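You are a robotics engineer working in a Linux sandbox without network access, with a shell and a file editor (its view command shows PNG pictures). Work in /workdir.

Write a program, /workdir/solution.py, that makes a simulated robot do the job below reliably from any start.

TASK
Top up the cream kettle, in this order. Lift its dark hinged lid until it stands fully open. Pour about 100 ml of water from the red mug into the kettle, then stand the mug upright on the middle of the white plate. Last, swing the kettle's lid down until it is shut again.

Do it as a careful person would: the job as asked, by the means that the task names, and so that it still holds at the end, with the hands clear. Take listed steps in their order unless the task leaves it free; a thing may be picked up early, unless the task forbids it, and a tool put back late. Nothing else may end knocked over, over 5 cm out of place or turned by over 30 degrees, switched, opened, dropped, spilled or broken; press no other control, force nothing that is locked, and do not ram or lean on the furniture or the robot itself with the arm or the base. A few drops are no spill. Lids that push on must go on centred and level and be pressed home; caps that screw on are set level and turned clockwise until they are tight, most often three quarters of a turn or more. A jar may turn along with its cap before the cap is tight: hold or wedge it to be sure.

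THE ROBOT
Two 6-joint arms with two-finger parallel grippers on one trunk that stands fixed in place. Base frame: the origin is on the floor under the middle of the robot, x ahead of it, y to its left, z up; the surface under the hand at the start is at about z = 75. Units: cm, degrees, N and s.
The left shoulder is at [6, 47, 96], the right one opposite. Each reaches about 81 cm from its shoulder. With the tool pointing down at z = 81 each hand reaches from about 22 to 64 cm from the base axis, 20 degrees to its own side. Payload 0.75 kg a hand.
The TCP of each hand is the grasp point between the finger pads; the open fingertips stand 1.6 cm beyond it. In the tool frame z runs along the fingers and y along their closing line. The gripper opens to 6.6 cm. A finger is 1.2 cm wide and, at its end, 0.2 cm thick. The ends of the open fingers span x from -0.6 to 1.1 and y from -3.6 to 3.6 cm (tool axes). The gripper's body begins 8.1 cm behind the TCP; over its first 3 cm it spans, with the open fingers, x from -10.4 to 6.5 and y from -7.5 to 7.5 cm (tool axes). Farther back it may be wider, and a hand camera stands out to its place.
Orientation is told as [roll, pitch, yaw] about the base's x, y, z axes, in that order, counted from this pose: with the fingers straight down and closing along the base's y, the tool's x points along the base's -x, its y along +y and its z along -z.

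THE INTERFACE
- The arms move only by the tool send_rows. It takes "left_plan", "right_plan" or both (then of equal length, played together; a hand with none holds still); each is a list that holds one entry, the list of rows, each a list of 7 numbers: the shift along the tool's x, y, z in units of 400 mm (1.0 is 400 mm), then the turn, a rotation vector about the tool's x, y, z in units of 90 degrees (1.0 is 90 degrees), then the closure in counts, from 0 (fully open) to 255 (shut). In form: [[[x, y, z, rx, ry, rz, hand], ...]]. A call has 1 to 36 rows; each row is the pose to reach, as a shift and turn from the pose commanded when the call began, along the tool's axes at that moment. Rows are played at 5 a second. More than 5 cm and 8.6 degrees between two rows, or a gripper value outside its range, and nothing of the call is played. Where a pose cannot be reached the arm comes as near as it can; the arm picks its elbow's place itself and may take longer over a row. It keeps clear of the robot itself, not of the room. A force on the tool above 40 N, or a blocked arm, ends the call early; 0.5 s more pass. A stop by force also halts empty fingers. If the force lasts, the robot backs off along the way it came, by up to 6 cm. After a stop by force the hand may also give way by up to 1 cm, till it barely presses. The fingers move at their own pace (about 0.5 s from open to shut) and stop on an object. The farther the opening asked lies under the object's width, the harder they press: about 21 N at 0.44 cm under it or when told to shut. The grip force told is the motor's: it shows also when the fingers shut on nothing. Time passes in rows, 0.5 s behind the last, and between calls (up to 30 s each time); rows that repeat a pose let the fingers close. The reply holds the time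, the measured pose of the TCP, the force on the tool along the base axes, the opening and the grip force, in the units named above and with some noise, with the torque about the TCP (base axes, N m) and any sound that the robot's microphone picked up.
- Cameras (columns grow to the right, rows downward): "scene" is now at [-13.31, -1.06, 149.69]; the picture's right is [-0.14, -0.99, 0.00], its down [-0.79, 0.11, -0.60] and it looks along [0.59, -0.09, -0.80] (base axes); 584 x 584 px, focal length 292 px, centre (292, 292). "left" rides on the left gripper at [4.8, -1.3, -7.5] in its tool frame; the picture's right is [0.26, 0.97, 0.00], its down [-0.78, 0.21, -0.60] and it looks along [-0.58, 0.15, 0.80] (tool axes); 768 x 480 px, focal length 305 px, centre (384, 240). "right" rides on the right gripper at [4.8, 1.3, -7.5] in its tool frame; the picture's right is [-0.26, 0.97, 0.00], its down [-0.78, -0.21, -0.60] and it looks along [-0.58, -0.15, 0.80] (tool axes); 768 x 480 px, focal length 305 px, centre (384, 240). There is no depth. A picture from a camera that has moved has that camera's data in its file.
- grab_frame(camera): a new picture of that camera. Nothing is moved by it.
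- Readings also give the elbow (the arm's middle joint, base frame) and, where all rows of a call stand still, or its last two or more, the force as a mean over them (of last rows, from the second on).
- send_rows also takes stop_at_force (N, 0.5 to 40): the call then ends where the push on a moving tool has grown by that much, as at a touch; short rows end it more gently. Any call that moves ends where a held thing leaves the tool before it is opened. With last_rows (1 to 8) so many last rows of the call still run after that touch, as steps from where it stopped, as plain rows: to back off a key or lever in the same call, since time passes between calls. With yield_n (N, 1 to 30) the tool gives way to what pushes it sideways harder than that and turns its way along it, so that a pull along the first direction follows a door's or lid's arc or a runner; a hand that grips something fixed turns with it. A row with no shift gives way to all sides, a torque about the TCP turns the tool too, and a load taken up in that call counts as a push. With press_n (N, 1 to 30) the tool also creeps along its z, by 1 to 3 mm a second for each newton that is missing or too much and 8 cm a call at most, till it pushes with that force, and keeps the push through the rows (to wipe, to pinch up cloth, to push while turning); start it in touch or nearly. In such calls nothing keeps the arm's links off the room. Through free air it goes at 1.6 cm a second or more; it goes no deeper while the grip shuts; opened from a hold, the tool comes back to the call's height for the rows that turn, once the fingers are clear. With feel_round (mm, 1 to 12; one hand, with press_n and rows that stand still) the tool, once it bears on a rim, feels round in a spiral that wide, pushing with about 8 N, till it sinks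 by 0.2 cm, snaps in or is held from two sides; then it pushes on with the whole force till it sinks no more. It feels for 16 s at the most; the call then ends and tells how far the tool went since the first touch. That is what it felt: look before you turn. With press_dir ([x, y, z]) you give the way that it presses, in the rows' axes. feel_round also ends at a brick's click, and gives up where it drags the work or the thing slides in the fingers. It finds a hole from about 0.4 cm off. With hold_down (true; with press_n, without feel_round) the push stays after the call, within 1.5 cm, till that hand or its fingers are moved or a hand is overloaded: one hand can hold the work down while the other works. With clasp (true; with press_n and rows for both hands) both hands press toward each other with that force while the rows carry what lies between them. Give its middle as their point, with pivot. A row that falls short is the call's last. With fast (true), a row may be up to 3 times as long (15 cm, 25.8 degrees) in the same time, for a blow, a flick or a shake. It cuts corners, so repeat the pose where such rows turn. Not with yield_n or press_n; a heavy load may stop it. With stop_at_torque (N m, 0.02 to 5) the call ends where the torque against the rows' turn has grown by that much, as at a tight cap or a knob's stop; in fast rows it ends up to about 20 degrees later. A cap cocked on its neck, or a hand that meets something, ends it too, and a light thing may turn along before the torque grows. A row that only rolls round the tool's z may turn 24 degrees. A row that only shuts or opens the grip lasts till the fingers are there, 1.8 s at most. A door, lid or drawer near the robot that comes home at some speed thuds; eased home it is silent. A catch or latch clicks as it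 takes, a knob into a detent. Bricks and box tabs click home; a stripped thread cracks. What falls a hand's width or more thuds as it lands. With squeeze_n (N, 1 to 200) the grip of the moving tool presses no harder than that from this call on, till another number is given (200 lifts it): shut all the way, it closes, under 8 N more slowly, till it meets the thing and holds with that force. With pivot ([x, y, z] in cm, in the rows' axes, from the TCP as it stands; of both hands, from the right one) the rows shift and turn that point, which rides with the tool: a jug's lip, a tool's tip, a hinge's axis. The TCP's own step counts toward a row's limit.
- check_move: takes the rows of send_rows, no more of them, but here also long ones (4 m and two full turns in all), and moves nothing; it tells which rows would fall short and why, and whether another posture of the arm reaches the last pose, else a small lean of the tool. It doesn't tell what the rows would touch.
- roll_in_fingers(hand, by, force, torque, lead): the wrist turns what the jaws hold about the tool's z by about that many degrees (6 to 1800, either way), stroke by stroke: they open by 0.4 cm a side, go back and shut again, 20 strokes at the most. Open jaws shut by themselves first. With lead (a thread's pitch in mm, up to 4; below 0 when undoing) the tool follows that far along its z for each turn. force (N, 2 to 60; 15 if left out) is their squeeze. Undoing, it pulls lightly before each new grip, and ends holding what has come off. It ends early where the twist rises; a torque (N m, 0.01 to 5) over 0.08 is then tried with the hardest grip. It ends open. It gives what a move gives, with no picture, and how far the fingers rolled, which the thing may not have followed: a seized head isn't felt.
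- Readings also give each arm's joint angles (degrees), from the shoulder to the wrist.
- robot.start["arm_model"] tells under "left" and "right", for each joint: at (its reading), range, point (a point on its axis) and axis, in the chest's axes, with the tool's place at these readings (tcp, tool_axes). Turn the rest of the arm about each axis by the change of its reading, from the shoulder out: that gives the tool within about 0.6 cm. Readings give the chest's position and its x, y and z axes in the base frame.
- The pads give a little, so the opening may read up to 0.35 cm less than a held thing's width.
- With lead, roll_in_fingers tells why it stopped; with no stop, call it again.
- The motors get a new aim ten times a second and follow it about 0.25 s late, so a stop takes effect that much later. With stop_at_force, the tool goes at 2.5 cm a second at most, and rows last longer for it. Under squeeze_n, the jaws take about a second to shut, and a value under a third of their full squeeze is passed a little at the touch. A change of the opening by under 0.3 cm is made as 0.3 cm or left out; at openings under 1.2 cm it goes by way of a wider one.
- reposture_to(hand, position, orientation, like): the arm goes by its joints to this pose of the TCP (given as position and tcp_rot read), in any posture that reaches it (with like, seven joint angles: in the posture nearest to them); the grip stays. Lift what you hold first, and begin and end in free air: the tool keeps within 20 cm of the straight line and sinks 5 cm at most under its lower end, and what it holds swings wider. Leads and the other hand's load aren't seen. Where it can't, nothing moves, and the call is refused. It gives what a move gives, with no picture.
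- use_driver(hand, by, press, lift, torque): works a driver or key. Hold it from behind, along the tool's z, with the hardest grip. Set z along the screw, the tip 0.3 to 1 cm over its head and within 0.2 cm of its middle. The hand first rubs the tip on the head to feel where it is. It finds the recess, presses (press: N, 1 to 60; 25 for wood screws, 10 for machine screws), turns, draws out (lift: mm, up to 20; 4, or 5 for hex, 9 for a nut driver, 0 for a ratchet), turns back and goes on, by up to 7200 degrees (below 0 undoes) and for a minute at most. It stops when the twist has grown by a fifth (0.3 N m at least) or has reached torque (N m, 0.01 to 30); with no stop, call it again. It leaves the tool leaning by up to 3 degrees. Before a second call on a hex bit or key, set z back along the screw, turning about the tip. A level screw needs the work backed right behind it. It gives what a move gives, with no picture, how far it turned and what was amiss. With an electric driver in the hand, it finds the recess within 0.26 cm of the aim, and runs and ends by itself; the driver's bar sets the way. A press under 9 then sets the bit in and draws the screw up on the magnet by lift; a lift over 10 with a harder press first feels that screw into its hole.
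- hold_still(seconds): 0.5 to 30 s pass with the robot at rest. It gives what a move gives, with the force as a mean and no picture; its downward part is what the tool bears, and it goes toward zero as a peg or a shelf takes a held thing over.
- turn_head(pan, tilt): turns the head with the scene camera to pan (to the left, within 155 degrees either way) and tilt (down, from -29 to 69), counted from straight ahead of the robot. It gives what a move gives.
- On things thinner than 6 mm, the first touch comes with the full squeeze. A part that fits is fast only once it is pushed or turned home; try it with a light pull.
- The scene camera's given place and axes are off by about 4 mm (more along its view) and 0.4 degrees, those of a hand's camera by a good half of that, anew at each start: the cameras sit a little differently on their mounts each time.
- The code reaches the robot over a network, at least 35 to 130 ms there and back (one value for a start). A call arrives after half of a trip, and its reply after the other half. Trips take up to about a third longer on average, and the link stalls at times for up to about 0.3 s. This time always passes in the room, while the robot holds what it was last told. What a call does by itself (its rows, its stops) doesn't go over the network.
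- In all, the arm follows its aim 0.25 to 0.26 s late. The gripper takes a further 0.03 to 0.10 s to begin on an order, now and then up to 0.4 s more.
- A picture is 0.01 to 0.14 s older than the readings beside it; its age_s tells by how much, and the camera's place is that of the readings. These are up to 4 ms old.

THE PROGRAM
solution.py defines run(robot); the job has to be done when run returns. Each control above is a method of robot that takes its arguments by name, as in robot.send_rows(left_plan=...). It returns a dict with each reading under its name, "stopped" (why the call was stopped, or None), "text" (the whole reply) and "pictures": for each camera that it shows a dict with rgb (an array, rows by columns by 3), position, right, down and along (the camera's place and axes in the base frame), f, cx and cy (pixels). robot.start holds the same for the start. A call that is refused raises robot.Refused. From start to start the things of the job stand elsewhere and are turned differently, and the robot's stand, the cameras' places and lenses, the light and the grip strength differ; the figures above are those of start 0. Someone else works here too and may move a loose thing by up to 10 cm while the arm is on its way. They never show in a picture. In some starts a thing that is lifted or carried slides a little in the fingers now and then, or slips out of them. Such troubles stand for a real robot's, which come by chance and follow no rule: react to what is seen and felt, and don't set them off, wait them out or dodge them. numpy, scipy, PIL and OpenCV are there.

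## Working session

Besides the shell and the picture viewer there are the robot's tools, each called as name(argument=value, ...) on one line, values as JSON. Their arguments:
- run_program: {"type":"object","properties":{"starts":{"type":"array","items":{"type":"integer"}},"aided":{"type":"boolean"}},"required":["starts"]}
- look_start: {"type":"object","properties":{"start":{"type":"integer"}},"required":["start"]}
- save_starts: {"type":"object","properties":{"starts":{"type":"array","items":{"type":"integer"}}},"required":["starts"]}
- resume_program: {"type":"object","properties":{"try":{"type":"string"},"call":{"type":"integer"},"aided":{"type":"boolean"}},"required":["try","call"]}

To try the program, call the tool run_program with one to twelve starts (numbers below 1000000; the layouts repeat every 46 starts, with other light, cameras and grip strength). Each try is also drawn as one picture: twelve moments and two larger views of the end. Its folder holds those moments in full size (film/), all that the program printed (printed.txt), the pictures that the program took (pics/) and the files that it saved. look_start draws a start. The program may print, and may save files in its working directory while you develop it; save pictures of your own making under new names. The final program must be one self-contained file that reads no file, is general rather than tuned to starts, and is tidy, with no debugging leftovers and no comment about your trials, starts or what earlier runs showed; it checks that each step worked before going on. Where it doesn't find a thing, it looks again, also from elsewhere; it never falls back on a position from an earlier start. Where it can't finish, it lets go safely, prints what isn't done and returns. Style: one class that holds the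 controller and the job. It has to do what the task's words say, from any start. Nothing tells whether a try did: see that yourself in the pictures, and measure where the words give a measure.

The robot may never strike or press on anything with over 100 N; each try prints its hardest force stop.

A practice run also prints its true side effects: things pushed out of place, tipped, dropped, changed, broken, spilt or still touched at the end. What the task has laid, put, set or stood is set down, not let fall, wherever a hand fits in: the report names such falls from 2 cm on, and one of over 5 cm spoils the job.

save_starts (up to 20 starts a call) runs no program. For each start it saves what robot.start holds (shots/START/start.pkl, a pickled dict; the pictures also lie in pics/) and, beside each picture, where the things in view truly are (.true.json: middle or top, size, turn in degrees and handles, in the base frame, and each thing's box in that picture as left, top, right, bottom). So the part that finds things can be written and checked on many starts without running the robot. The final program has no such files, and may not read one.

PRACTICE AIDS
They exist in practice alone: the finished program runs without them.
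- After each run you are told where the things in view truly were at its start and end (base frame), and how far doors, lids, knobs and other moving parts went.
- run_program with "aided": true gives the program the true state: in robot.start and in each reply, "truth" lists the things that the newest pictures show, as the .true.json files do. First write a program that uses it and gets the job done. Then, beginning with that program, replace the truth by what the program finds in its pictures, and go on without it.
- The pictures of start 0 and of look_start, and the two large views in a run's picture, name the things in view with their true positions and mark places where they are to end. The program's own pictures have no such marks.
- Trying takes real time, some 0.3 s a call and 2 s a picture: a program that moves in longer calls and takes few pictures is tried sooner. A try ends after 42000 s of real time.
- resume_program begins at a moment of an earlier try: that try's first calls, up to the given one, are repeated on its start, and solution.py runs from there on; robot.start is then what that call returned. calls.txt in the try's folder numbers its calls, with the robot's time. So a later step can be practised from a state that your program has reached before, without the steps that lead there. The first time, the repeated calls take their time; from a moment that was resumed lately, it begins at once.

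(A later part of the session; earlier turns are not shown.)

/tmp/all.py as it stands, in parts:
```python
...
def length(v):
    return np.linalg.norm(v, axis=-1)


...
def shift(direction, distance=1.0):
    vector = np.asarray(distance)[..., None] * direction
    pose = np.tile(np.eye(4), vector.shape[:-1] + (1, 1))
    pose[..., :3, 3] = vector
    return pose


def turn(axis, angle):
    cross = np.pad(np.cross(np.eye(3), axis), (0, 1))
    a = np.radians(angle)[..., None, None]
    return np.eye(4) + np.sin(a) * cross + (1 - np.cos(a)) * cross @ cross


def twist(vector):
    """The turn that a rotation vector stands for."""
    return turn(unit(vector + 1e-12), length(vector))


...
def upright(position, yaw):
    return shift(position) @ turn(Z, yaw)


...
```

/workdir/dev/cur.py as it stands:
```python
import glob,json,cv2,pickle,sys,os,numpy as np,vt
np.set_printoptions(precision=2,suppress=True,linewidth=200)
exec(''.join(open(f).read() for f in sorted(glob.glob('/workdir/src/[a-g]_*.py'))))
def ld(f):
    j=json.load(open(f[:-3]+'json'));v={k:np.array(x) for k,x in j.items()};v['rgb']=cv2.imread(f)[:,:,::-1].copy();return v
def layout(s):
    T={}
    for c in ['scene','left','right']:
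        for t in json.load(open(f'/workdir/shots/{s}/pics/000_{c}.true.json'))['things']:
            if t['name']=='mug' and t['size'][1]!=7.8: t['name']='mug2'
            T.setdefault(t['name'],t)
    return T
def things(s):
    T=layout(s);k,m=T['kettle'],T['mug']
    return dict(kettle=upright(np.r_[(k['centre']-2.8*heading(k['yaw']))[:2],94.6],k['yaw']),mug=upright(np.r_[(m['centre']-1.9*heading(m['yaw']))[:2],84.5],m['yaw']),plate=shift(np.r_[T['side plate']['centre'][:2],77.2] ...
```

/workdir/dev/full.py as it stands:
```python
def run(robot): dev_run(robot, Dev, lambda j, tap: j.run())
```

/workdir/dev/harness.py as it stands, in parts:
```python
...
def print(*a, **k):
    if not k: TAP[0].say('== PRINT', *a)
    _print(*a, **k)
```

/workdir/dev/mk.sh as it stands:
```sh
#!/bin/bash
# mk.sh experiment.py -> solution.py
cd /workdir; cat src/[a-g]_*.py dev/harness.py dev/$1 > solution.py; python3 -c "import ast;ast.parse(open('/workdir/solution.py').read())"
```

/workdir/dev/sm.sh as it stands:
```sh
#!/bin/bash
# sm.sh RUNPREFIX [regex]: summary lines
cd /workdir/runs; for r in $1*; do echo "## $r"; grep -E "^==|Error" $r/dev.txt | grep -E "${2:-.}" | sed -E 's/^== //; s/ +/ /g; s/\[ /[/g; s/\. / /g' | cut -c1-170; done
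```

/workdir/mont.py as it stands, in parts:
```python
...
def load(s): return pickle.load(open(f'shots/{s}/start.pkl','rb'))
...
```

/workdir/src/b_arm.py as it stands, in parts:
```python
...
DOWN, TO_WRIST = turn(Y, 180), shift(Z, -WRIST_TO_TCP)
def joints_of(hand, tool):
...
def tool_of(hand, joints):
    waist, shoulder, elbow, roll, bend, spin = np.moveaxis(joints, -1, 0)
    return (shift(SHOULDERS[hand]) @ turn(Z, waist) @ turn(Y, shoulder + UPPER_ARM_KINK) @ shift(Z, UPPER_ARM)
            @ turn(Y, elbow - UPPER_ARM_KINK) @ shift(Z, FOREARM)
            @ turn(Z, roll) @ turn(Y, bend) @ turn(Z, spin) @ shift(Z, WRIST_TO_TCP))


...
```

View /workdir/runs/075_start1033/film.png

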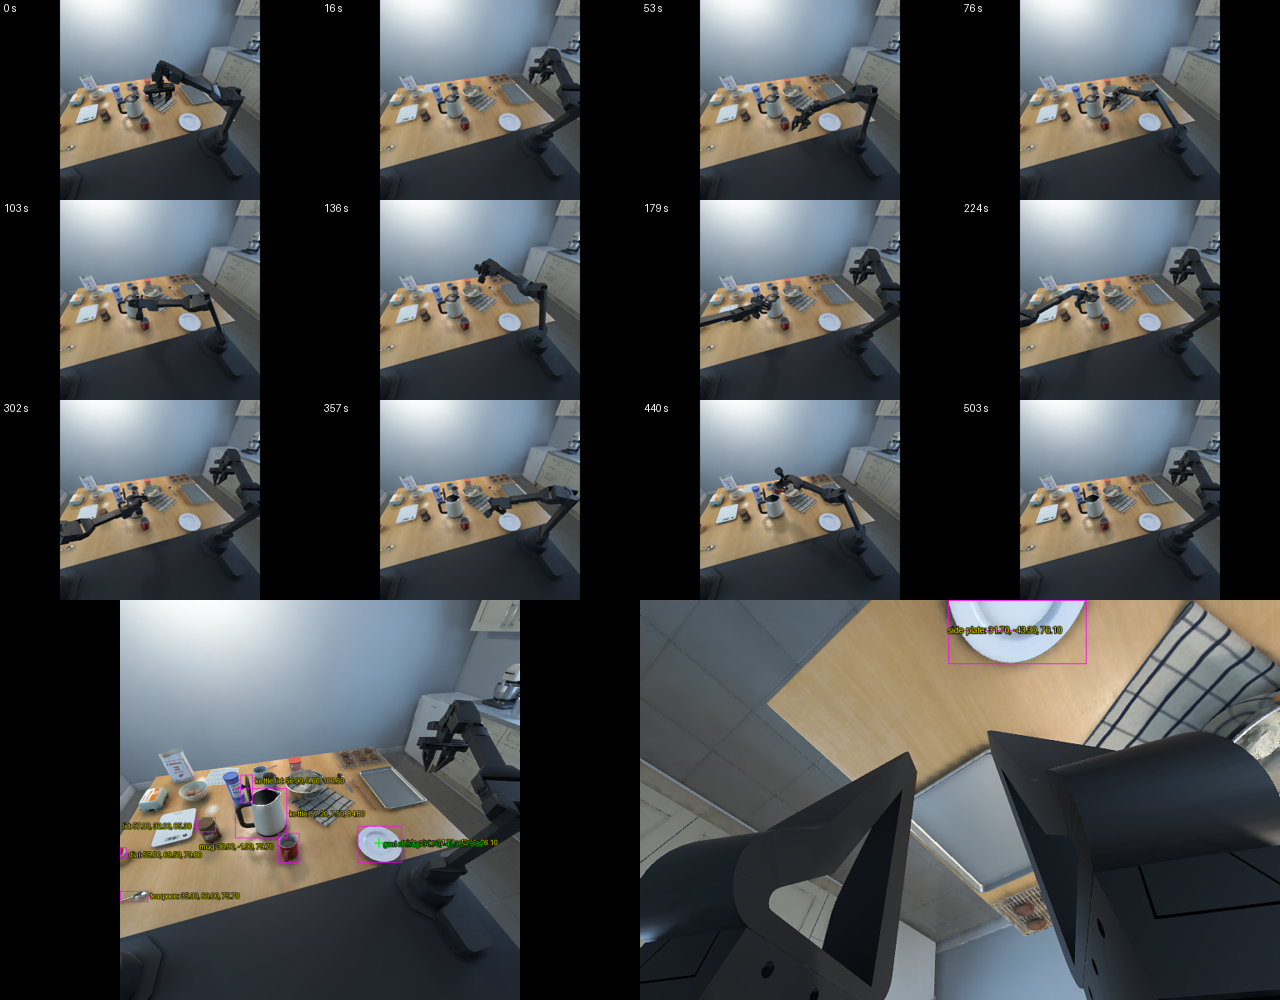

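```bash
cd /workdir/dev; ./mk.sh full.py; cat harness.py; cat q101.py; cat vt.py | head -60
```

```text
import pickle, sys, time, traceback
np.set_printoptions(precision=2, suppress=True, linewidth=220)
class Tap:
    """Wraps the robot: logs every call with the truth."""
    def __init__(s, robot):
        s.r = robot; s.start = robot.start; s.Refused = robot.Refused; s.log = []; s.T = {}; s.f = open('dev.txt', 'w'); s.n = 0; s.np = 0; s.job = None
        s.take(robot.start, 'start')
    def take(s, rep, tag):
        for t in rep.get('truth') or []:
            if t['name'] == 'mug' and abs(t['size'][1] - 7.8) > .05: continue
            s.T[t['name']] = t
        rep = dict(rep)
        if s.job is not None:
            j = s.job; rep['job'] = dict(things={k: v.copy() for k, v in j.things.items()}, mug_in_tool=j.mug_in_tool, holder=j.holder, lid_angle=j.lid_angle, offsets=dict(j.offsets), camera_shift=dict(j.camera_shift), calibrated=set(j.calibrated), commanded=dict(j.commanded), aimed=dict(j.aimed))
        s.log.append((tag, rep))
    def say(s, *a): print(*a, file=s.f)
    def truth(s):
        T = s.T
        if not all(k in T for k in ('kettle lid', 'kettle', 'mug')): return ''
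        return f"| lid {T['kettle lid']['now']} K {T['kettle']['centre']} {T['kettle']['yaw']} {T['kettle']['tilt']} M {T['mug']['centre']} {T['mug']['yaw']} {T['mug']['tilt']}".replace(', ', ',')
    def __getattr__(s, name):
        def call(**kw):
            st = [f.name for f in traceback.extract_stack()[:-1]]
            st = [n for n in st[st.index('dev_run') + 1:] if n not in ('send', '<genexpr>', '<lambda>', 'picture', 'run', 'attempt')]
            tag = '>'.join(st[-3:])
            rep = getattr(s.r, name)(**kw); s.n += 1; s.take(rep, tag); s.log[-1][1]['args'] = kw
            if name == 'grab_frame':
                s.say(s.n, tag, 'PIC', s.np, kw['camera']); s.np += 1
            else:
                s.np += len(rep.get('pictures') or {})
                h = 'right' if 'right_plan' in kw else 'left' if 'left_plan' in kw else (s.job and s.job.holder) or 'left'
                ex = {k: v for k, v in rep.items() if not k.startswith(('left', 'right', 'chest', 'head')) and k not in ('text', 'truth', 'pictures', 'time_s', 'stops so far') and v is not None}
                err = np.array(rep[h + '_position']) - spot(s.job.aimed[h])
                s.say(s.n, tag, h[0], 't', rep['time_s'], np.round(rep[h + '_position'], 1), 'e', np.round(err, 1), 'F', np.round(rep[h + '_force']).astype(int), 'w', rep[h + '_gripper_width'], s.truth(), ex or '')
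            return rep
        return call
    def true(s, name):
        T = s.T
        if name == 'mug': return upright(np.r_[(T['mug']['centre'] - 1.9 * heading(T['mug']['yaw']))[:2], T['mug']['centre'][2] + 4.75], T['mug']['yaw'])
        if name == 'kettle': return upright(np.r_[(T['kettle']['centre'] - 2.8 * heading(T['kettle']['yaw']))[:2], 94.6], T['kettle']['yaw'])
        return shift(np.r_[T['side plate']['centre'][:2], 77.2])
def dev_run(robot, make, body):
    tap = Tap(robot); TAP[:] = [tap]; t0 = time.process_time()
    try:
        job = make(tap); tap.job = job; body(job, tap)
    except Exception:
        tap.say(traceback.format_exc()); print(traceback.format_exc()[-200:])
    finally:
        tap.say('cpu', time.process_time() - t0); tap.f.close()
        P = [p for _, r in tap.log for p in (r.get('pictures') or {}).values()]
        for i in range(0, len(P), 30): pickle.dump([p.pop('rgb') for p in P[i:i + 30]], open('rgb%02d.pkl' % (i // 30), 'wb'))
        pickle.dump(tap.log, open('log.pkl', 'wb'))
def fmt(p): return f'{spot(p)} {twist_of(p)}'

class Dev(KettleJob):
    holder = property(lambda s: s.worker if s.mug_in_tool is not None else None)
    def sighting(s, hand, name, view):
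        LAST.clear(); p = super().sighting(hand, name, view); t = s.robot
        t.say('     sight', name, None if p is None else (f'{spot(p) - spot(t.true(name))} {twist_of(p @ invert(t.true(name))).round(1)}' if t.T else spot(p)), 'share %.2f' % max(LAST)); return p
    def calibrate(s, hand):
        if hand in s.calibrated: return
        super().calibrate(hand); s.robot.say('== CAL', hand, s.offsets[hand], s.camera_shift[hand])
    def see_hold(s):
        LAST.clear()
        try: v = super().see_hold()
        finally:
            t = s.robot; m = s.held_mug()
            t.say('== hold', spot(invert(s.mug_in_tool))[2].round(1), np.degrees(np.arcsin(s.mug_in_tool[:2, 2])).round(1), 'w', s.width(s.worker), 'tilt %.1f' % tilt_of(m), 'sh %.2f' % max(LAST),
              *((t.T['mug']['tilt'], 'err', (place(m, np.array([[1.9, 0, -4.75]]))[0] - t.T['mug']['centre']).round(1)) if t.T else ()))
        return v
    def gauge(s, hand):
        DEP.clear(); v = super().gauge(hand); s.robot.say('== gauge %.0f' % v, np.array(DEP)); return v
    def survey(s):
        super().survey(); s.robot.say('== survey lid', s.lid_angle, *[f'{k} {spot(v).round(1)} {yaw_of(v):.0f} q{FOUND[k]["quality"]:.2f}' for k, v in s.things.items() if k in FOUND])
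    def confirm(s, name):
        BARE.clear()
        try: super().confirm(name)
        finally: s.robot.say('== confirm', name, np.array(BARE))
LAST, DEP, BARE, FOUND, TAP = [], [], [], {}, []
def _spy(name, note):
    f = globals()[name]
    def g(*a, **k):
        r = f(*a, **k); note(r, *a); return r
    globals()[name] = g
_spy('fit_edges', lambda r, *a: LAST.append(r[1])); _spy('water_depth', lambda r, *a: DEP.append(r)); _spy('bare_share', lambda r, *a: BARE.append(r)); _spy('find_things', lambda r, *a: FOUND.update(r))
_spy('best_plan', lambda r, plans, why: TAP[0].say('== plan', why, '%.1f' % min(p[0] for p in plans), *[getattr(x, '__name__', x) for x in r if np.ndim(x) < 2]))
_print = print
def print(*a, **k):
    if not k: TAP[0].say('== PRINT', *a)
    _print(*a, **k)
# per lift: true slide along the tool
from cur import *
n=0;rows=[]
for d in sorted(sum([glob.glob(f'/workdir/runs/{a}*/log.pkl') for a in sys.argv[1:]],[])):
    try: L=pickle.load(open(d,'rb'))
    except Exception: continue
    cur=None;last=L[0][1]
    for i,(t,r) in enumerate(L+[('end',{})]):
        J=r.get('job') or {}
        if 'left_position' in r: prev,last=last,r
        h=J.get('holder')
        if h and J.get('mug_in_tool') is not None:
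            if cur is None:
                g=invert(J['mug_in_tool'])
                cur=dict(run=d.split('/')[-2].replace('_start',':'),i=i,h=h[0],az=bearing(spot(g)),y=J['mug_in_tool'][1,3],lean=np.degrees(np.arcsin(J['mug_in_tool'][0,2])),F=prev[h+'_grip_force'],w=prev[h+'_gripper_width'],z=[spot(g)[2]],out=None)
            z=spot(invert(J['mug_in_tool']))[2]
            if z!=cur['z'][-1]: cur['z'].append(z)
            if cur['out'] is None and ('left the tool' in str(r.get('stopped')) or last[h+'_gripper_width']<.15): cur['out']=(t,str(r.get('stopped'))[8:17],round(last[h+'_position'][2]-82.4,1))
        elif cur: rows.append(cur);cur=None
print(len(rows),'lifts; F pct',np.percentile([c['F'] for c in rows],[0,10,50,90]))
for c in rows:
    if c['out'] or (len(c['z'])>1 and max(c['z'])-c['z'][0]>.9) or len(rows)<20: print(c['run'],c['i'],c['h'],'az%.0f y%.0f lean%.0f F%.0f w%.2f'%(c['az'],c['y'],c['lean'],c['F'],c['w']),np.round(c['z'],1),c['out'] or '')
import pickle,json,cv2,numpy as np
def load(s): return pickle.load(open(f'/workdir/shots/{s}/start.pkl','rb'))
def truth(s):
    T={}
    for c in ['scene','left','right']:
        for t in json.load(open(f'/workdir/shots/{s}/pics/000_{c}.true.json'))['things']: T.setdefault(t['name'],t)
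    return T
def proj(p,X):
    D=np.asarray(X,float)-p['position']; z=D@p['along']
    return np.stack([p['cx']+p['f']*(D@p['right'])/z,p['cy']+p['f']*(D@p['down'])/z],-1)
def plan(p,c,half,n,rot=0):
    g=np.linspace(half,-half,n); X,Y=np.meshgrid(g,g,indexing='ij')
    cs,sn=np.cos(np.radians(rot)),np.sin(np.radians(rot))
    uv=proj(p,np.stack([c[0]+cs*X-sn*Y,c[1]+sn*X+cs*Y,np.full_like(X,c[2])],-1)).astype(np.float32)-.5
    return cv2.remap(p['rgb'],uv[...,0],uv[...,1],cv2.INTER_CUBIC)
def grid(ims,cols):
    ims=list(ims)
    while len(ims)%cols: ims.append(ims[0]*0)
    return np.vstack([np.hstack(ims[i:i+cols]) for i in range(0,len(ims),cols)])
def out(im,name='a'): cv2.imwrite(f'/workdir/v/{name}.png',im[:,:,::-1])
def label(im,t):
    im=np.ascontiguousarray(im); cv2.putText(im,str(t),(3,15),0,.5,(255,255,0),1); return im
def log(run):
    import glob
    L=pickle.load(open(f'/workdir/runs/{run}/log.pkl','rb'));R=[a for f in sorted(glob.glob(f'/workdir/runs/{run}/rgb*.pkl')) for a in pickle.load(open(f,'rb'))]
    for p,a in zip([p for _,r in L for p in (r.get('pictures') or {}).values()],R): p['rgb']=a
    return L
def pics(run):
    L=log(run);P=[];last=L[0][1];T={}
    for i,(t,r) in enumerate(L):
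        if 'left_position' in r: last=r
        for th in r.get('truth') or []:
            if th['name']=='mug' and th['size'][1]!=7.8: continue
            T[th['name']]=th
        if i:
            for c,p in r.get('pictures',{}).items(): P.append(dict(p,cam=c,tag=t,last=last,T=dict(T),job=r.get('job'),call=i))
    return P
def plane(p,o,a,b,ra,rb,s):
    A,B=np.meshgrid(np.arange(ra[0],ra[1],1/s),np.arange(rb[0],rb[1],1/s))
    uv=proj(p,o+A[...,None]*a+B[...,None]*b).astype(np.float32)-.5
    im=cv2.remap(p['rgb'],uv[...,0],uv[...,1],cv2.INTER_CUBIC)
    im=(255*(im/255.)**.55).astype(np.uint8)
    st=2 if s<40 else 1
    for x in range(int(ra[0]),int(ra[1]),st):
        cv2.putText(im,str(x),(int((x-ra[0])*s)-5,12),0,.4,(255,255,0),1)
        for y in range(int(rb[0]),int(rb[1]),st):
            cv2.circle(im,(int((x-ra[0])*s),int((y-rb[0])*s)),1,(255,0,0),-1)
            if x==int(ra[0]): cv2.putText(im,str(y),(2,int((y-rb[0])*s)+4),0,.4,(255,255,0),1)
    return im
```

run_program(starts=[1033,1034,1032,1039], aided=true)

```text
start 1033: the program ran to its end; ended at 492 s after 152 calls; force stops 9, the hardest at 40 N; side effects: none; picture: runs/076_start1033/film.png
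truly, at the start (base frame, cm): kettle lid middle [57.3, 4.8, 94.9], turned to -0.0 degrees (shut 0.0, open 82.0); mug middle [36.6, -2.3, 79.7], turned 167.0 degrees; kettle middle [57.1, 7.6, 84.8], turned 96.0 degrees; side plate middle [31.7, -43.3, 76.1], turned 74.0 degrees; teaspoon middle [35.0, 60.0, 75.7], turned -90.0 degrees
truly, at the end (base frame, cm): kettle lid middle [56.9, 9.6, 100.6], turned to 82.0 degrees (shut 0.0, open 82.0); mug middle [37.2, -1.8, 79.7], turned 148.0 degrees; kettle middle [57.2, 7.4, 84.8], turned 97.0 degrees; side plate middle [31.7, -43.3, 76.1], turned 74.0 degrees; teaspoon middle [35.0, 60.0, 75.7], turned -90.0 degrees; dial middle [55.0, 69.5, 79.8], turned to 0.0 degrees (shut 0.0, open 355.0); lid middle [57.0, 32.0, 85.3], turned -80.0 degrees
truly, parts that move: kettle lid turns from 0 (shut) to 82 (open) degrees: -0 at the start, -0 to 82 on the way, 82 at the end; dial turns from 0 (shut) to 355 (open) degrees: 0 at the start, 0 to 0 on the way, 0 at the end; kettle switch turns from 0 (shut) to 14 (open) degrees: 0 at the start, 0 to 0 on the way, 0 at the end
trouble: the right arm was stopped: stopped in row 23 (right hand): the force on the tool passed its limit at 40 N (the readings are from after the stop); the commanded pose is now the measured one
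trouble: the right arm was stopped: stopped in row 8 (right hand): the force on the tool passed its limit at 40 N (the readings are from after the stop); the commanded pose is now the measured one
trouble: the right arm was stopped: stopped in row 5 (right hand): the force on the tool passed its limit at 40 N (the readings are from after the stop); the commanded pose is now the measured one
trouble: the right arm was stopped: stopped in row 5 (right hand): the force on the tool passed its limit at 40 N (the readings are from after the stop); the commanded pose is now the measured one
trouble: the right arm was stopped: stopped in row 6 (right hand): the force on the tool passed its limit at 40 N (the readings are from after the stop); the commanded pose is now the measured one
trouble: the right arm was stopped: stopped in row 5 (right hand): the force on the tool passed its limit at 40 N (the readings are from after the stop); the commanded pose is now the measured one
trouble: the right arm was stopped: stopped in row 5 (right hand): the force on the tool passed its limit at 40 N (the readings are from after the stop); the commanded pose is now the measured one
trouble: the right arm was stopped: stopped in row 5 (right hand): the force on the tool passed its limit at 40 N (the readings are from after the stop); the commanded pose is now the measured one
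trouble: the right arm was stopped: stopped in row 3 (right hand): the force on the tool passed its limit at 40 N (the readings are from after the stop); the commanded pose is now the measured one
not done: pour the water, stand the mug on the plate, shut the lid

start 1034: the program ran to its end; ended at 1238 s after 353 calls; force stops 1, the hardest at 40 N; side effects: none; picture: runs/076_start1034/film.png
truly, at the start (base frame, cm): kettle lid middle [46.6, 9.3, 94.9], turned to -0.0 degrees (shut 0.0, open 82.0); mug middle [30.3, -12.5, 79.7], turned -82.0 degrees; kettle middle [47.6, 11.9, 84.8], turned 69.0 degrees; side plate middle [31.3, -38.6, 76.1], turned -178.0 degrees; lid middle [52.0, 32.0, 85.3], turned -80.0 degrees
truly, at the end (base frame, cm): kettle lid middle [46.7, 10.6, 94.9], turned to -0.0 degrees (shut 0.0, open 82.0); mug middle [30.3, -40.0, 80.2], turned -118.0 degrees; kettle middle [47.3, 13.4, 84.8], turned 79.0 degrees; side plate middle [31.3, -38.6, 76.1], turned -178.0 degrees; teaspoon middle [30.0, 60.0, 75.7], turned -90.0 degrees; dial middle [50.0, 69.5, 79.8], turned to 0.0 degrees (shut 0.0, open 355.0); lid middle [52.0, 32.0, 85.3], turned -80.0 degrees; kitchen timer middle [50.0, 69.5, 76.7], turned -75.0 degrees
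truly, parts that move: kettle lid turns from 0 (shut) to 82 (open) degrees: -0 at the start, -0 to 82 on the way, -0 at the end; dial turns from 0 (shut) to 355 (open) degrees: 0 at the start, 0 to 0 on the way, 0 at the end; kettle switch turns from 0 (shut) to 14 (open) degrees: 0 at the start, 0 to 0 on the way, 0 at the end; kitchen scale tare button slides from 0 (shut) to 2 (open) mm: -0 at the start, -0 to -0 on the way, -0 at the end
trouble: the left arm was stopped: stopped in row 13 (left hand): the force on the tool passed its limit at 40 N (the readings are from after the stop); the commanded pose is now the measured one
trouble: the left arm was stopped: stopped in row 6 (left hand): the held thing left the tool; the commanded pose is now the measured one
poured about 105 ml
trouble: the right arm was stopped: stopped in row 5 (right hand): the held thing left the tool; the commanded pose is now the measured one
done

start 1032: the program ran to its end; ended at 812 s after 247 calls; force stops 0; side effects: none; picture: runs/076_start1032/film.png
truly, at the start (base frame, cm): kettle lid middle [49.3, 8.6, 94.9], turned to -0.0 degrees (shut 0.0, open 82.0); mug middle [34.1, -10.2, 79.7], turned -78.0 degrees; kettle middle [50.5, 11.2, 84.8], turned 65.0 degrees; side plate middle [33.6, -44.2, 76.1], turned -124.0 degrees
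truly, at the end (base frame, cm): kettle lid middle [49.3, 8.9, 94.9], turned to -0.0 degrees (shut 0.0, open 82.0); mug middle [32.6, -42.4, 80.2], turned 125.0 degrees; kettle middle [50.5, 11.4, 84.8], turned 66.0 degrees; side plate middle [33.6, -44.2, 76.1], turned -124.0 degrees; teaspoon middle [35.0, 60.0, 75.7], turned -90.0 degrees; dial middle [55.0, 69.5, 79.8], turned to 0.0 degrees (shut 0.0, open 355.0); lid middle [57.0, 32.0, 85.3], turned -80.0 degrees; kitchen timer middle [55.0, 69.5, 76.7], turned -75.0 degrees
truly, parts that move: kettle lid turns from 0 (shut) to 82 (open) degrees: -0 at the start, -0 to 82 on the way, -0 at the end; dial turns from 0 (shut) to 355 (open) degrees: 0 at the start, 0 to 0 on the way, 0 at the end; kettle switch turns from 0 (shut) to 14 (open) degrees: -0 at the start, -0 to -0 on the way, 0 at the end; kitchen scale tare button slides from 0 (shut) to 2 (open) mm: -0 at the start, -0 to -0 on the way, -0 at the end
poured about 93 ml
done

start 1039: the program ran to its end; ended at 568 s after 202 calls; force stops 0; side effects: none; picture: runs/076_start1039/film.png
truly, at the start (base frame, cm): kettle lid middle [46.2, 21.0, 94.9], turned to -0.0 degrees (shut 0.0, open 82.0); mug middle [28.7, -4.6, 79.7], turned 139.0 degrees; kettle middle [48.9, 20.8, 84.8], turned -3.0 degrees; side plate middle [31.7, -35.2, 76.1], turned -176.0 degrees; lid middle [57.0, 37.0, 85.3], turned -80.0 degrees; kettle switch middle [50.8, 11.0, 77.2], turned to -0.0 degrees (shut 0.0, open 14.0)
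truly, at the end (base frame, cm): kettle lid middle [46.1, 20.9, 94.9], turned to -0.0 degrees (shut 0.0, open 82.0); mug middle [30.1, -34.0, 80.2], turned 148.0 degrees; kettle middle [48.9, 20.7, 84.8], turned -2.0 degrees; side plate middle [31.7, -35.2, 76.1], turned -176.0 degrees; teaspoon middle [35.0, 65.0, 75.7], turned -90.0 degrees; lid middle [57.0, 37.0, 85.3], turned -80.0 degrees; dial middle [55.0, 74.5, 79.8], turned to 0.0 degrees (shut 0.0, open 355.0)
truly, parts that move: kettle lid turns from 0 (shut) to 82 (open) degrees: -0 at the start, -0 to 82 on the way, -0 at the end; kettle switch turns from 0 (shut) to 14 (open) degrees: -0 at the start, -0 to -0 on the way, 0 at the end; dial turns from 0 (shut) to 355 (open) degrees: 0 at the start, 0 to 0 on the way, 0 at the end
poured about 101 ml
done
```

```bash
cd /workdir/dev; ./sm.sh 076_start1033 | grep -v PRINT | tail -16; cat > q104.py <<'E'
from cur import *
L=pickle.load(open(f'/workdir/runs/{sys.argv[1]}/log.pkl','rb'))
for i in range(int(sys.argv[2]),min(len(L),int(sys.argv[3]))):
    t,r=L[i];a=r.get('args',{})
    h='right' if 'right_plan' in a else 'left' if 'left_plan' in a else None
    if not h: continue
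    J=r['job'];roll,pitch,yaw=r[h+'_tcp_rot'];tool=upright(r[h+'_position'],yaw)@turn(Y,pitch)@turn(X,roll)@DOWN
    rows=np.array(a[h+'_plan'][0]);end=tool_of(h,J['commanded'][h])@shift(rows[-1,:3]*40)@twist(rows[-1,3:6]*90)
    print(i,t[-24:],h[0],len(rows),'q',joints_of(h,tool).round().astype(int),'dq',(joints_of(h,end)-J['commanded'][h]).round().astype(int),'F',np.round(r[h+'_force']).astype(int),'%.0f'%length(r[h+'_force']),'w',r[h+'_gripper_width'],str(r['stopped'] or '')[11:18],'LEFT' if 'left the' in str(r['stopped']) else '')
E
python3 q104.py 076_start1033 120 153
```

```text
survey lid 0.0 kettle [56.9 4.3 94.6] 94 q0.72 mug [38 -2.8 84.5] 166 q0.83 plate [31.2 -43 77.2] 0 q0.98
plan free the lid 0.5 right
CAL right [0.47 0.15 -0.08 0.81 -1.82 0.91] [-0.08 0.24 -0.03]
plan free the lid 0.8
plan swing the lid 1.1 left
CAL left [-0.8 0.32 0.06 2.21 -2.64 -0.19] [-0.22 -0.21 -0.07]
plan swing the lid 1.4 [30 50 20.] swing_by_knob
plan pour 7.2 0 right
gauge 140 [4.92 4.84 4.94 4.94]
plan pour 4.5
hold -2.0 [-22.8 1.4] w 0.61 tilt 5.7 sh 0.84 5 err [-0.2 0.1 -0.3]
plan pour 24.7 [90 300 3.5 9 ]
hold -2.1 [-22.4 1.1] w 0.61 tilt 31.5 sh 0.64 31 err [0.5 0.5 -0 ]
confirm kettle [0.05 0.04]
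hold -1.9 [-14.6 2 ] w 0.54 tilt 7.4 sh 0.98 7 err [-0.2 -0.1 -0.2]
survey lid 82.0 kettle [57.4 4.2 94.6] 98 q0.77 mug [38.2 -2.9 84.5] 146 q0.80 plate [31.2 -43 77.2] 0 q0.98
120 pick_up>reach>grip r 10 q [ 64  41  62 -28  87 109] dq [0 0 0 0 0 0] F [-4 -9  1] 10 w 3.17  
121 reach>settle>move r 6 q [ 64  42  66 -28  82 111] dq [ 0  1  5 -1 -5  2] F [2 4 6] 7 w 3.17  
122 reach>settle>move r 2 q [ 64  42  67 -28  82 111] dq [ 0  0  0  0  0 -1] F [2 4 4] 6 w 3.17  
123 reach>settle>move r 7 q [ 64  46  68 -29  77 114] dq [ 0  4  2 -1 -5  3] F [1 4 5] 6 w 3.17  
124 pick_up>pinch>grip r 7 q [ 64  46  68 -29  77 113] dq [0 0 0 0 0 0] F [-3 -6  4] 8 w 0.76  
125 pour>pick_up>move r 7 q [ 64  45  67 -28  80 112] dq [ 0 -4 -2  1  3 -2] F [  3   7 -12] 14 w 0.61  
127 tip>travel>move r 14 q [ 57  25  76 -23  74  78] dq [ -7 -19   8   5  -6 -33] F [  4   6 -11] 13 w 0.61  
128 tip>travel>move r 18 q [ 52  20  69 -44  67  52] dq [ -5  -5  -8 -22  -7 -26] F [  4   6 -10] 12 w 0.61  
129 tip>travel>move r 17 q [ 41  40  43 -16  49   2] dq [-11  22 -26  29 -19 -50] F [-26 -21 -12] 36 w 0.61  
132 pour>tip>move r 26 q [ 44  50  37 -35  36  16] dq [  4   4   0 -25 -17  20] F [-18 -18  -8] 26 w 0.61 row 23  
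133 come_clear>put_back>move r 13 q [ 43  49  35 -25  43   8] dq [ -4 -10   5  19  13 -14] F [-23 -22  -6] 32 w 0.61 row 8 ( 
134 come_clear>put_back>move r 9 q [ 42  48  37 -23  44   6] dq [ -2 -10   6  10   7  -6] F [-22 -21  -6] 32 w 0.61 row 5 ( 
135 come_clear>put_back>move r 8 q [ 42  46  39 -21  46   5] dq [-2 -8  4  7  6 -5] F [3 3 3] 5 w 0.61 row 5 ( 
136 come_clear>put_back>move r 6 q [ 41  44  41 -18  48   3] dq [-1 -7  3  5  4 -3] F [1 0 1] 1 w 0.61 row 6 ( 
137 come_clear>put_back>move r 5 q [ 41  43  41 -16  49   2] dq [-1 -4  0  2  2 -1] F [-2 -1  0] 2 w 0.61 row 5 ( 
138 come_clear>put_back>move r 5 q [ 41  43  41 -16  49   2] dq [ 0 -4 -1  0  1  0] F [-8 -6 -4] 11 w 0.61 row 5 ( 
139 come_clear>put_back>move r 5 q [ 41  43  42 -16  49   2] dq [ 0 -4 -1  0  0  0] F [1 1 0] 2 w 0.61 row 5 ( 
140 come_clear>put_back>move r 5 q [ 41  42  41 -16  50   2] dq [ 0 -4 -1  1  1  0] F [ 9  8 -7] 14 w 0.61  
141 bring_over>travel>move r 9 q [ 41  41  43 -16  49   2] dq [  2 -16  19  -2  -1   3] F [-24 -21 -14] 35 w 0.61 row 3 ( 
142 bring_over>travel>move r 23 q [50 12 76 -9 73 23] dq [  9 -31  33   7  25  21] F [11 12 -2] 17 w 0.54  
143 bring_over>travel>move r 34 q [ 62  41  66 -23  80 111] dq [ 12  31  -9 -14   6  88] F [-11 -21  -4] 24 w 0.54  
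145 set_down>settle>move r 8 q [ 63  45  64 -22  80 121] dq [ 2  4 -2  1  0 10] F [-10 -22  -3] 24 w 0.54  
146 set_down>settle>move r 3 q [ 63  45  64 -22  80 121] dq [ 0  0  1  0 -1  0] F [1 2 1] 3 w 0.54  
147 set_down>settle>move r 3 q [ 63  45  65 -22  80 121] dq [ 0  0  1  0  1 -1] F [3 5 0] 6 w 0.54  
148 put_back>set_down>move r 19 q [ 60  43  70 -17  72 117] dq [-4 -3  5  6 -8 -4] F [ 6 14 -2] 16 w 0.54  
149 set_down>let_go>grip r 9 q [ 60  43  70 -17  72 117] dq [0 0 0 0 0 0] F [-1 -1  1] 2 w 3.24  
150 set_down>let_go>move r 9 q [ 60  38  65 -16  82 115] dq [ 0 -6 -6  1 11 -3] F [ 0  0 -8] 8 w 3.24  
151 park>travel>move r 32 q [-20  -9  85   2 107  -3] dq [ -79  -44   17   15   26 -116] F [-10   5 -10] 15 w 3.24  
```

```bash
cd /workdir/dev; cat q97.py; grep -nE "force on|left the tool" ../runs/076_start1034/dev.txt | grep -v PRINT | cut -c1-220; ./sm.sh 076_start1034 "plan|hold|gauge|PRINT" | cut -c1-110; ls ../shots | tr '\n' ' '
```

```text
from cur import *
from multiprocessing import Pool
def one(s):
    T=things(s);k=T['kettle']
    room=cKDTree(np.vstack([place(k,kettle_shape(.8,82)[0]),place(T['plate'],plate_shape(.8)[0])]))
    tilts=pouring_tilts(128,28);best=[]
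    for h in SHOULDERS:
      for i,m in enumerate([T['mug']]+[upright(np.array([30,0,84.5]),y) for y in(0,120,240)]):
        extra=2*remoteness(h,np.array([m,k])).max()+(i>0)*2
        if best and extra>min(b[0] for b in best): continue
        c,g=plan_take(h,k,m,tilts,room);best.append((c+extra,h,i,g,m))
    c,h,i,g,m=min(best,key=lambda b:b[0])
    o=f'{s} {h} st{i} c{c:.1f} az{bearing(spot(g)):.0f} lean{np.degrees(np.arcsin(invert(g)[0,2])):.0f} |'
    for pv in (0,8,15,-8):
        cc,w=plan_pour(h,k,m,shift(Z,.8*(pv!=0))@g@turn(Y,pv),tilts,room);o+=f' {cc:.1f}'+(f' {w}' if pv==0 or (pv==8 and len(sys.argv)>1) else '')
    return o
if __name__=='__main__':
    with Pool(2) as p:
        for o in p.imap(one,[int(a) for a in sys.argv[1:]] or range(46)): print(o)
152:114 pour>tip>move l t 372.6 [ 51.7   2.  102.9] e [ 3.2 -0.8 -3.6] F [-14  19 -11] w 0.51 | lid 82.0 K [47.6,12.1,84.8] 70.0 0 M [53.9,4.0,100.5] 5.0 29 {'stopped': 'stopped in row 13 (left hand): the force on the to
235:177 tip>travel>move l t 617.8 [25.   0.4 89.4] e [ 1.3 -1.6 -6.9] F [-1  3 -1] w 0.0 | lid 82.0 K [47.6,12.1,84.8] 70.0 0 M [27.1,-1.9,79.7] -114.0 0 {'stopped': 'stopped in row 6 (left hand): the held thing left the
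360:273 bring_over>travel>move r t 1010.2 [24.6  1.4 89.1] e [-0.3  0.4  1.5] F [2 4 2] w 0.0 | lid 81.9 K [47.6,12.1,84.8] 70.0 0 M [22.9,1.8,79.8] -111.0 1 {'stopped': 'stopped in row 5 (right hand): the held thing lef
## 076_start1034
plan free the lid 0.0 right
plan free the lid 0.0
plan swing the lid 0.1 left
plan swing the lid 0.1 [40 20 10.] swing_by_knob
plan pour 4.4 0 left
gauge 145 [4.76 4.82 4.92 4.76]
plan pour 2.8
hold -1.9 [-22.5 0.7] w 0.58 tilt 4.0 sh 0.99 3 err [0.2 0.1 0.1]
plan pour 2.0 [80 150 6.5 0 ]
hold -1.7 [-19.5 1.5] w 0.51 tilt 33.8 sh 0.88 33 err [0.3 0.2 -0.1]
PRINT trouble: the left arm was stopped: stopped in row 13 (left hand): the force on the tool passed its limit
hold -1.7 [-19.8 0.8] w 0.51 tilt 0.9 sh 0.84 2 err [0.1 -0 0.1]
plan pour 3.8 3 left
plan carry the mug 0.2
hold -2.1 [1 0.2] w 0.38 tilt 0.2 sh 0.87 1 err [0.3 -0.5 -0.2]
hold -1.9 [-0.7 -0.6] w 0.38 tilt 1.0 sh 0.86 2 err [0.4 -0.5 -0.1]
gauge 145 [4.7 4.88 4.72 4.82]
plan pour 2.4
hold -0.2 [13.5 -2.5] w 0.51 tilt 2.9 sh 0.97 4 err [0.1 -0.1 0.2]
plan pour 1.5 [60 135 3.5 6 ]
PRINT trouble: the left arm was stopped: stopped in row 6 (left hand): the held thing left the tool; the comma
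plan pour 2.4 0 left
gauge 144 [4.68 4.82 4.82 4.86]
plan pour 2.5
hold -2.0 [8.8 -0 ] w 0.61 tilt 2.2 sh 0.92 2 err [0.2 0.1 0.1]
plan pour 2.8 [70 150 3.5 6 ]
hold -2.1 [4.1 -2.1] w 0.54 tilt 34.2 sh 0.95 34 err [0.3 0.4 -0 ]
hold -1.8 [4.4 0 ] w 0.54 tilt 45.4 sh 0.88 47 err [0.4 0.4 -0.4]
hold -2.0 [5.4 -1.3] w 0.54 tilt 77.2 sh 0.82 78 err [0.3 0.2 -0.2]
hold -1.7 [-1.3 -1.4] w 0.42 tilt 7.0 sh 0.93 6 err [0.1 0.1 0.1]
gauge 38 [7.74 7.94 7.76 7.86]
PRINT poured about 105 ml
plan carry the mug 0.3
hold -2.1 [0.2 1 ] w 0.38 tilt 1.3 sh 0.88 2 err [0.3 -0.5 -0.1]
PRINT trouble: the right arm was stopped: stopped in row 5 (right hand): the held thing left the tool; the com
plan carry the mug 0.3
hold -2.1 [0.5 1.3] w 0.38 tilt 2.1 sh 0.85 2 err [0.6 -0.5 -0.1]
hold -2.0 [-0.8 1.3] w 0.38 tilt 0.6 sh 0.95 0 err [0.2 -0.5 -0.2]
plan swing the lid 0.1 left
plan swing the lid 0.1 [30 20 10.] swing_by_knob
plan press the lid home 0.8 left
plan press the lid home 0.8
PRINT done
0 1 10 11 12 13 133 14 15 16 17 179 18 19 2 20 21 22 225 23 24 25 26 27 271 28 29 3 30 31 317 32 33 34 35 36 363 37 38 39 4 40 409 41 42 43 44 45 455 5 501 547 593 6 639 685 7 8 87 9 
```

```bash
cd /workdir/dev; python3 q104.py 076_start1034 106 122; cat > q105.py <<'E'
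# all force stops in logged full runs since 037
from cur import *
for d in sorted(glob.glob('/workdir/runs/0[3-9]*/log.pkl')):
    n=d.split('/')[-2]
    if int(n[:3])<37: continue
    try: L=pickle.load(open(d,'rb'))
    except Exception: continue
    prev=-9
    for i,(t,r) in enumerate(L):
        if 'force on' in str(r.get('stopped')):
            a=r.get('args',{});h='right' if 'right hand' in r['stopped'] else 'left'
            roll,pitch,yaw=r[h+'_tcp_rot'];tool=upright(r[h+'_position'],yaw)@turn(Y,pitch)@turn(X,roll)@DOWN
            if i>prev+2: print('\n'+n,i,t[-22:],h[0],'load' if r['job'].get('holder') else '',joints_of(h,tool).round().astype(int),end=' ')
            else: print('%.0f'%joints_of(h,tool)[2],end=' ')
            prev=i
E
python3 q105.py
```

```text
106 pick_up>pinch>grip l 7 q [-67  44  71 -15  39  21] dq [0 0 0 0 0 0] F [-1  3  4] 5 w 0.67  
107 pour>pick_up>move l 7 q [-67  44  70 -14  42  19] dq [ 0 -4 -2  1  3 -1] F [  0  -2 -15] 15 w 0.58  
109 tip>travel>move l 18 q [-71  26  70   7  65 -29] dq [ -4 -17   0  21  23 -48] F [  2  -3 -14] 15 w 0.58  
110 tip>travel>move l 23 q [-57  22  62  24  58 -49] dq [ 14  -4  -8  17  -8 -21] F [  2  -4 -10] 11 w 0.51  
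111 tip>travel>move l 11 q [-52  34  53  34  56 -67] dq [  4  15  -9  10  -1 -18] F [-16  22 -13] 30 w 0.51  
114 pour>tip>move l 30 q [-53  37  51  32  59 -70] dq [ -4 -13  27  29 -13 -36] F [-14  19 -11] 26 w 0.51 row 13  
115 come_clear>put_back>move l 6 q [-52  37  44  30  63 -65] dq [ 1  1 -7 -2  4  5] F [-18  22 -14] 31 w 0.51  
116 bring_over>travel>move l 14 q [-59  21  56  26  69 -56] dq [ -7 -19  12  -4   6  10] F [ 11 -18   0] 21 w 0.51  
117 bring_over>travel>move l 21 q [-65  23  71   7  69 -27] dq [ -6   6  14 -20   0  29] F [-2  5 -1] 6 w 0.51  
118 bring_over>travel>move l 21 q [-68  45  57  -8  59  18] dq [ -3  22 -15 -15 -10  44] F [-12  27  -5] 30 w 0.51  
120 set_down>settle>move l 7 q [-68  47  59  -8  55  17] dq [ 0  2  3  1 -4 -1] F [-2  9  0] 10 w 0.51  
121 set_down>settle>move l 2 q [-68  47  59  -8  55  16] dq [ 0  0  0 -1  0  0] F [ 2 -3  1] 4 w 0.51  

037_start58 98 tip>travel>move l load [-66  49  61 -21  54  52] 56 
037_start58 139 tip>travel>move l load [-66  49  60 -22  54  54] 
037_start58 178 tip>travel>move l load [-68  49  59 -19  55  47] 
037_start58 212 tip>travel>move l load [-67  50  57 -20  58  51] 
037_start58 249 tip>travel>move l load [-68  50  59 -19  53  46] 
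038_start58 27 tip>travel>move l load [-66  49  60 -23  56  60] 
038_start58 71 tip>travel>move l load [-66  49  61 -22  54  53] 
038_start58 116 tip>travel>move l load [-67  46  64 -20  50  45] 64 
038_start58 163 tip>travel>move l load [-68  47  62 -16  48  37] 
038_start58 209 tip>travel>move l load [-68  50  58 -20  53  49] 
039_start58 12 tip>travel>move l load [-67  48  61 -20  53  46] 
040_start58 46 pour>tip>move r load [ 67  41  51 -61  51  49] 48 49 49 49 49 
041_start65 139 bring_over>travel>move l load [-58  51  53  -9  40  15] 56 
054_start41 32 open_lid>unlatch>grip l  [ 30 -18 138 -36  87  20] 
054_start41 45 open_lid>unlatch>grip l  [ 30 -24 141 -37  82  17] 
054_start41 234 shut_lid>move l  [ -7 -24 131   2  73  14] 
054_start41 249 shut_lid>move l  [ -7 -24 131   2  73  14] 
054_start41 264 shut_lid>move l  [ -7 -24 131   2  73  14] 
054_start41 279 shut_lid>move l  [ -7 -24 131   2  73  14] 
054_start41 293 shut_lid>move l  [ -7 -24 131   1  73  15] 
054_start41 309 shut_lid>move l  [ -7 -24 131   1  73  14] 
070_start757 131 pour>put_back>move l load [-38  42  32 -27  68 -10] 35 
076_start1033 132 pour>tip>move r load [ 44  50  37 -35  36  16] 35 37 39 41 41 41 42 43 
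076_start1034 114 pour>tip>move l load [-53  37  51  32  59 -70] 
```

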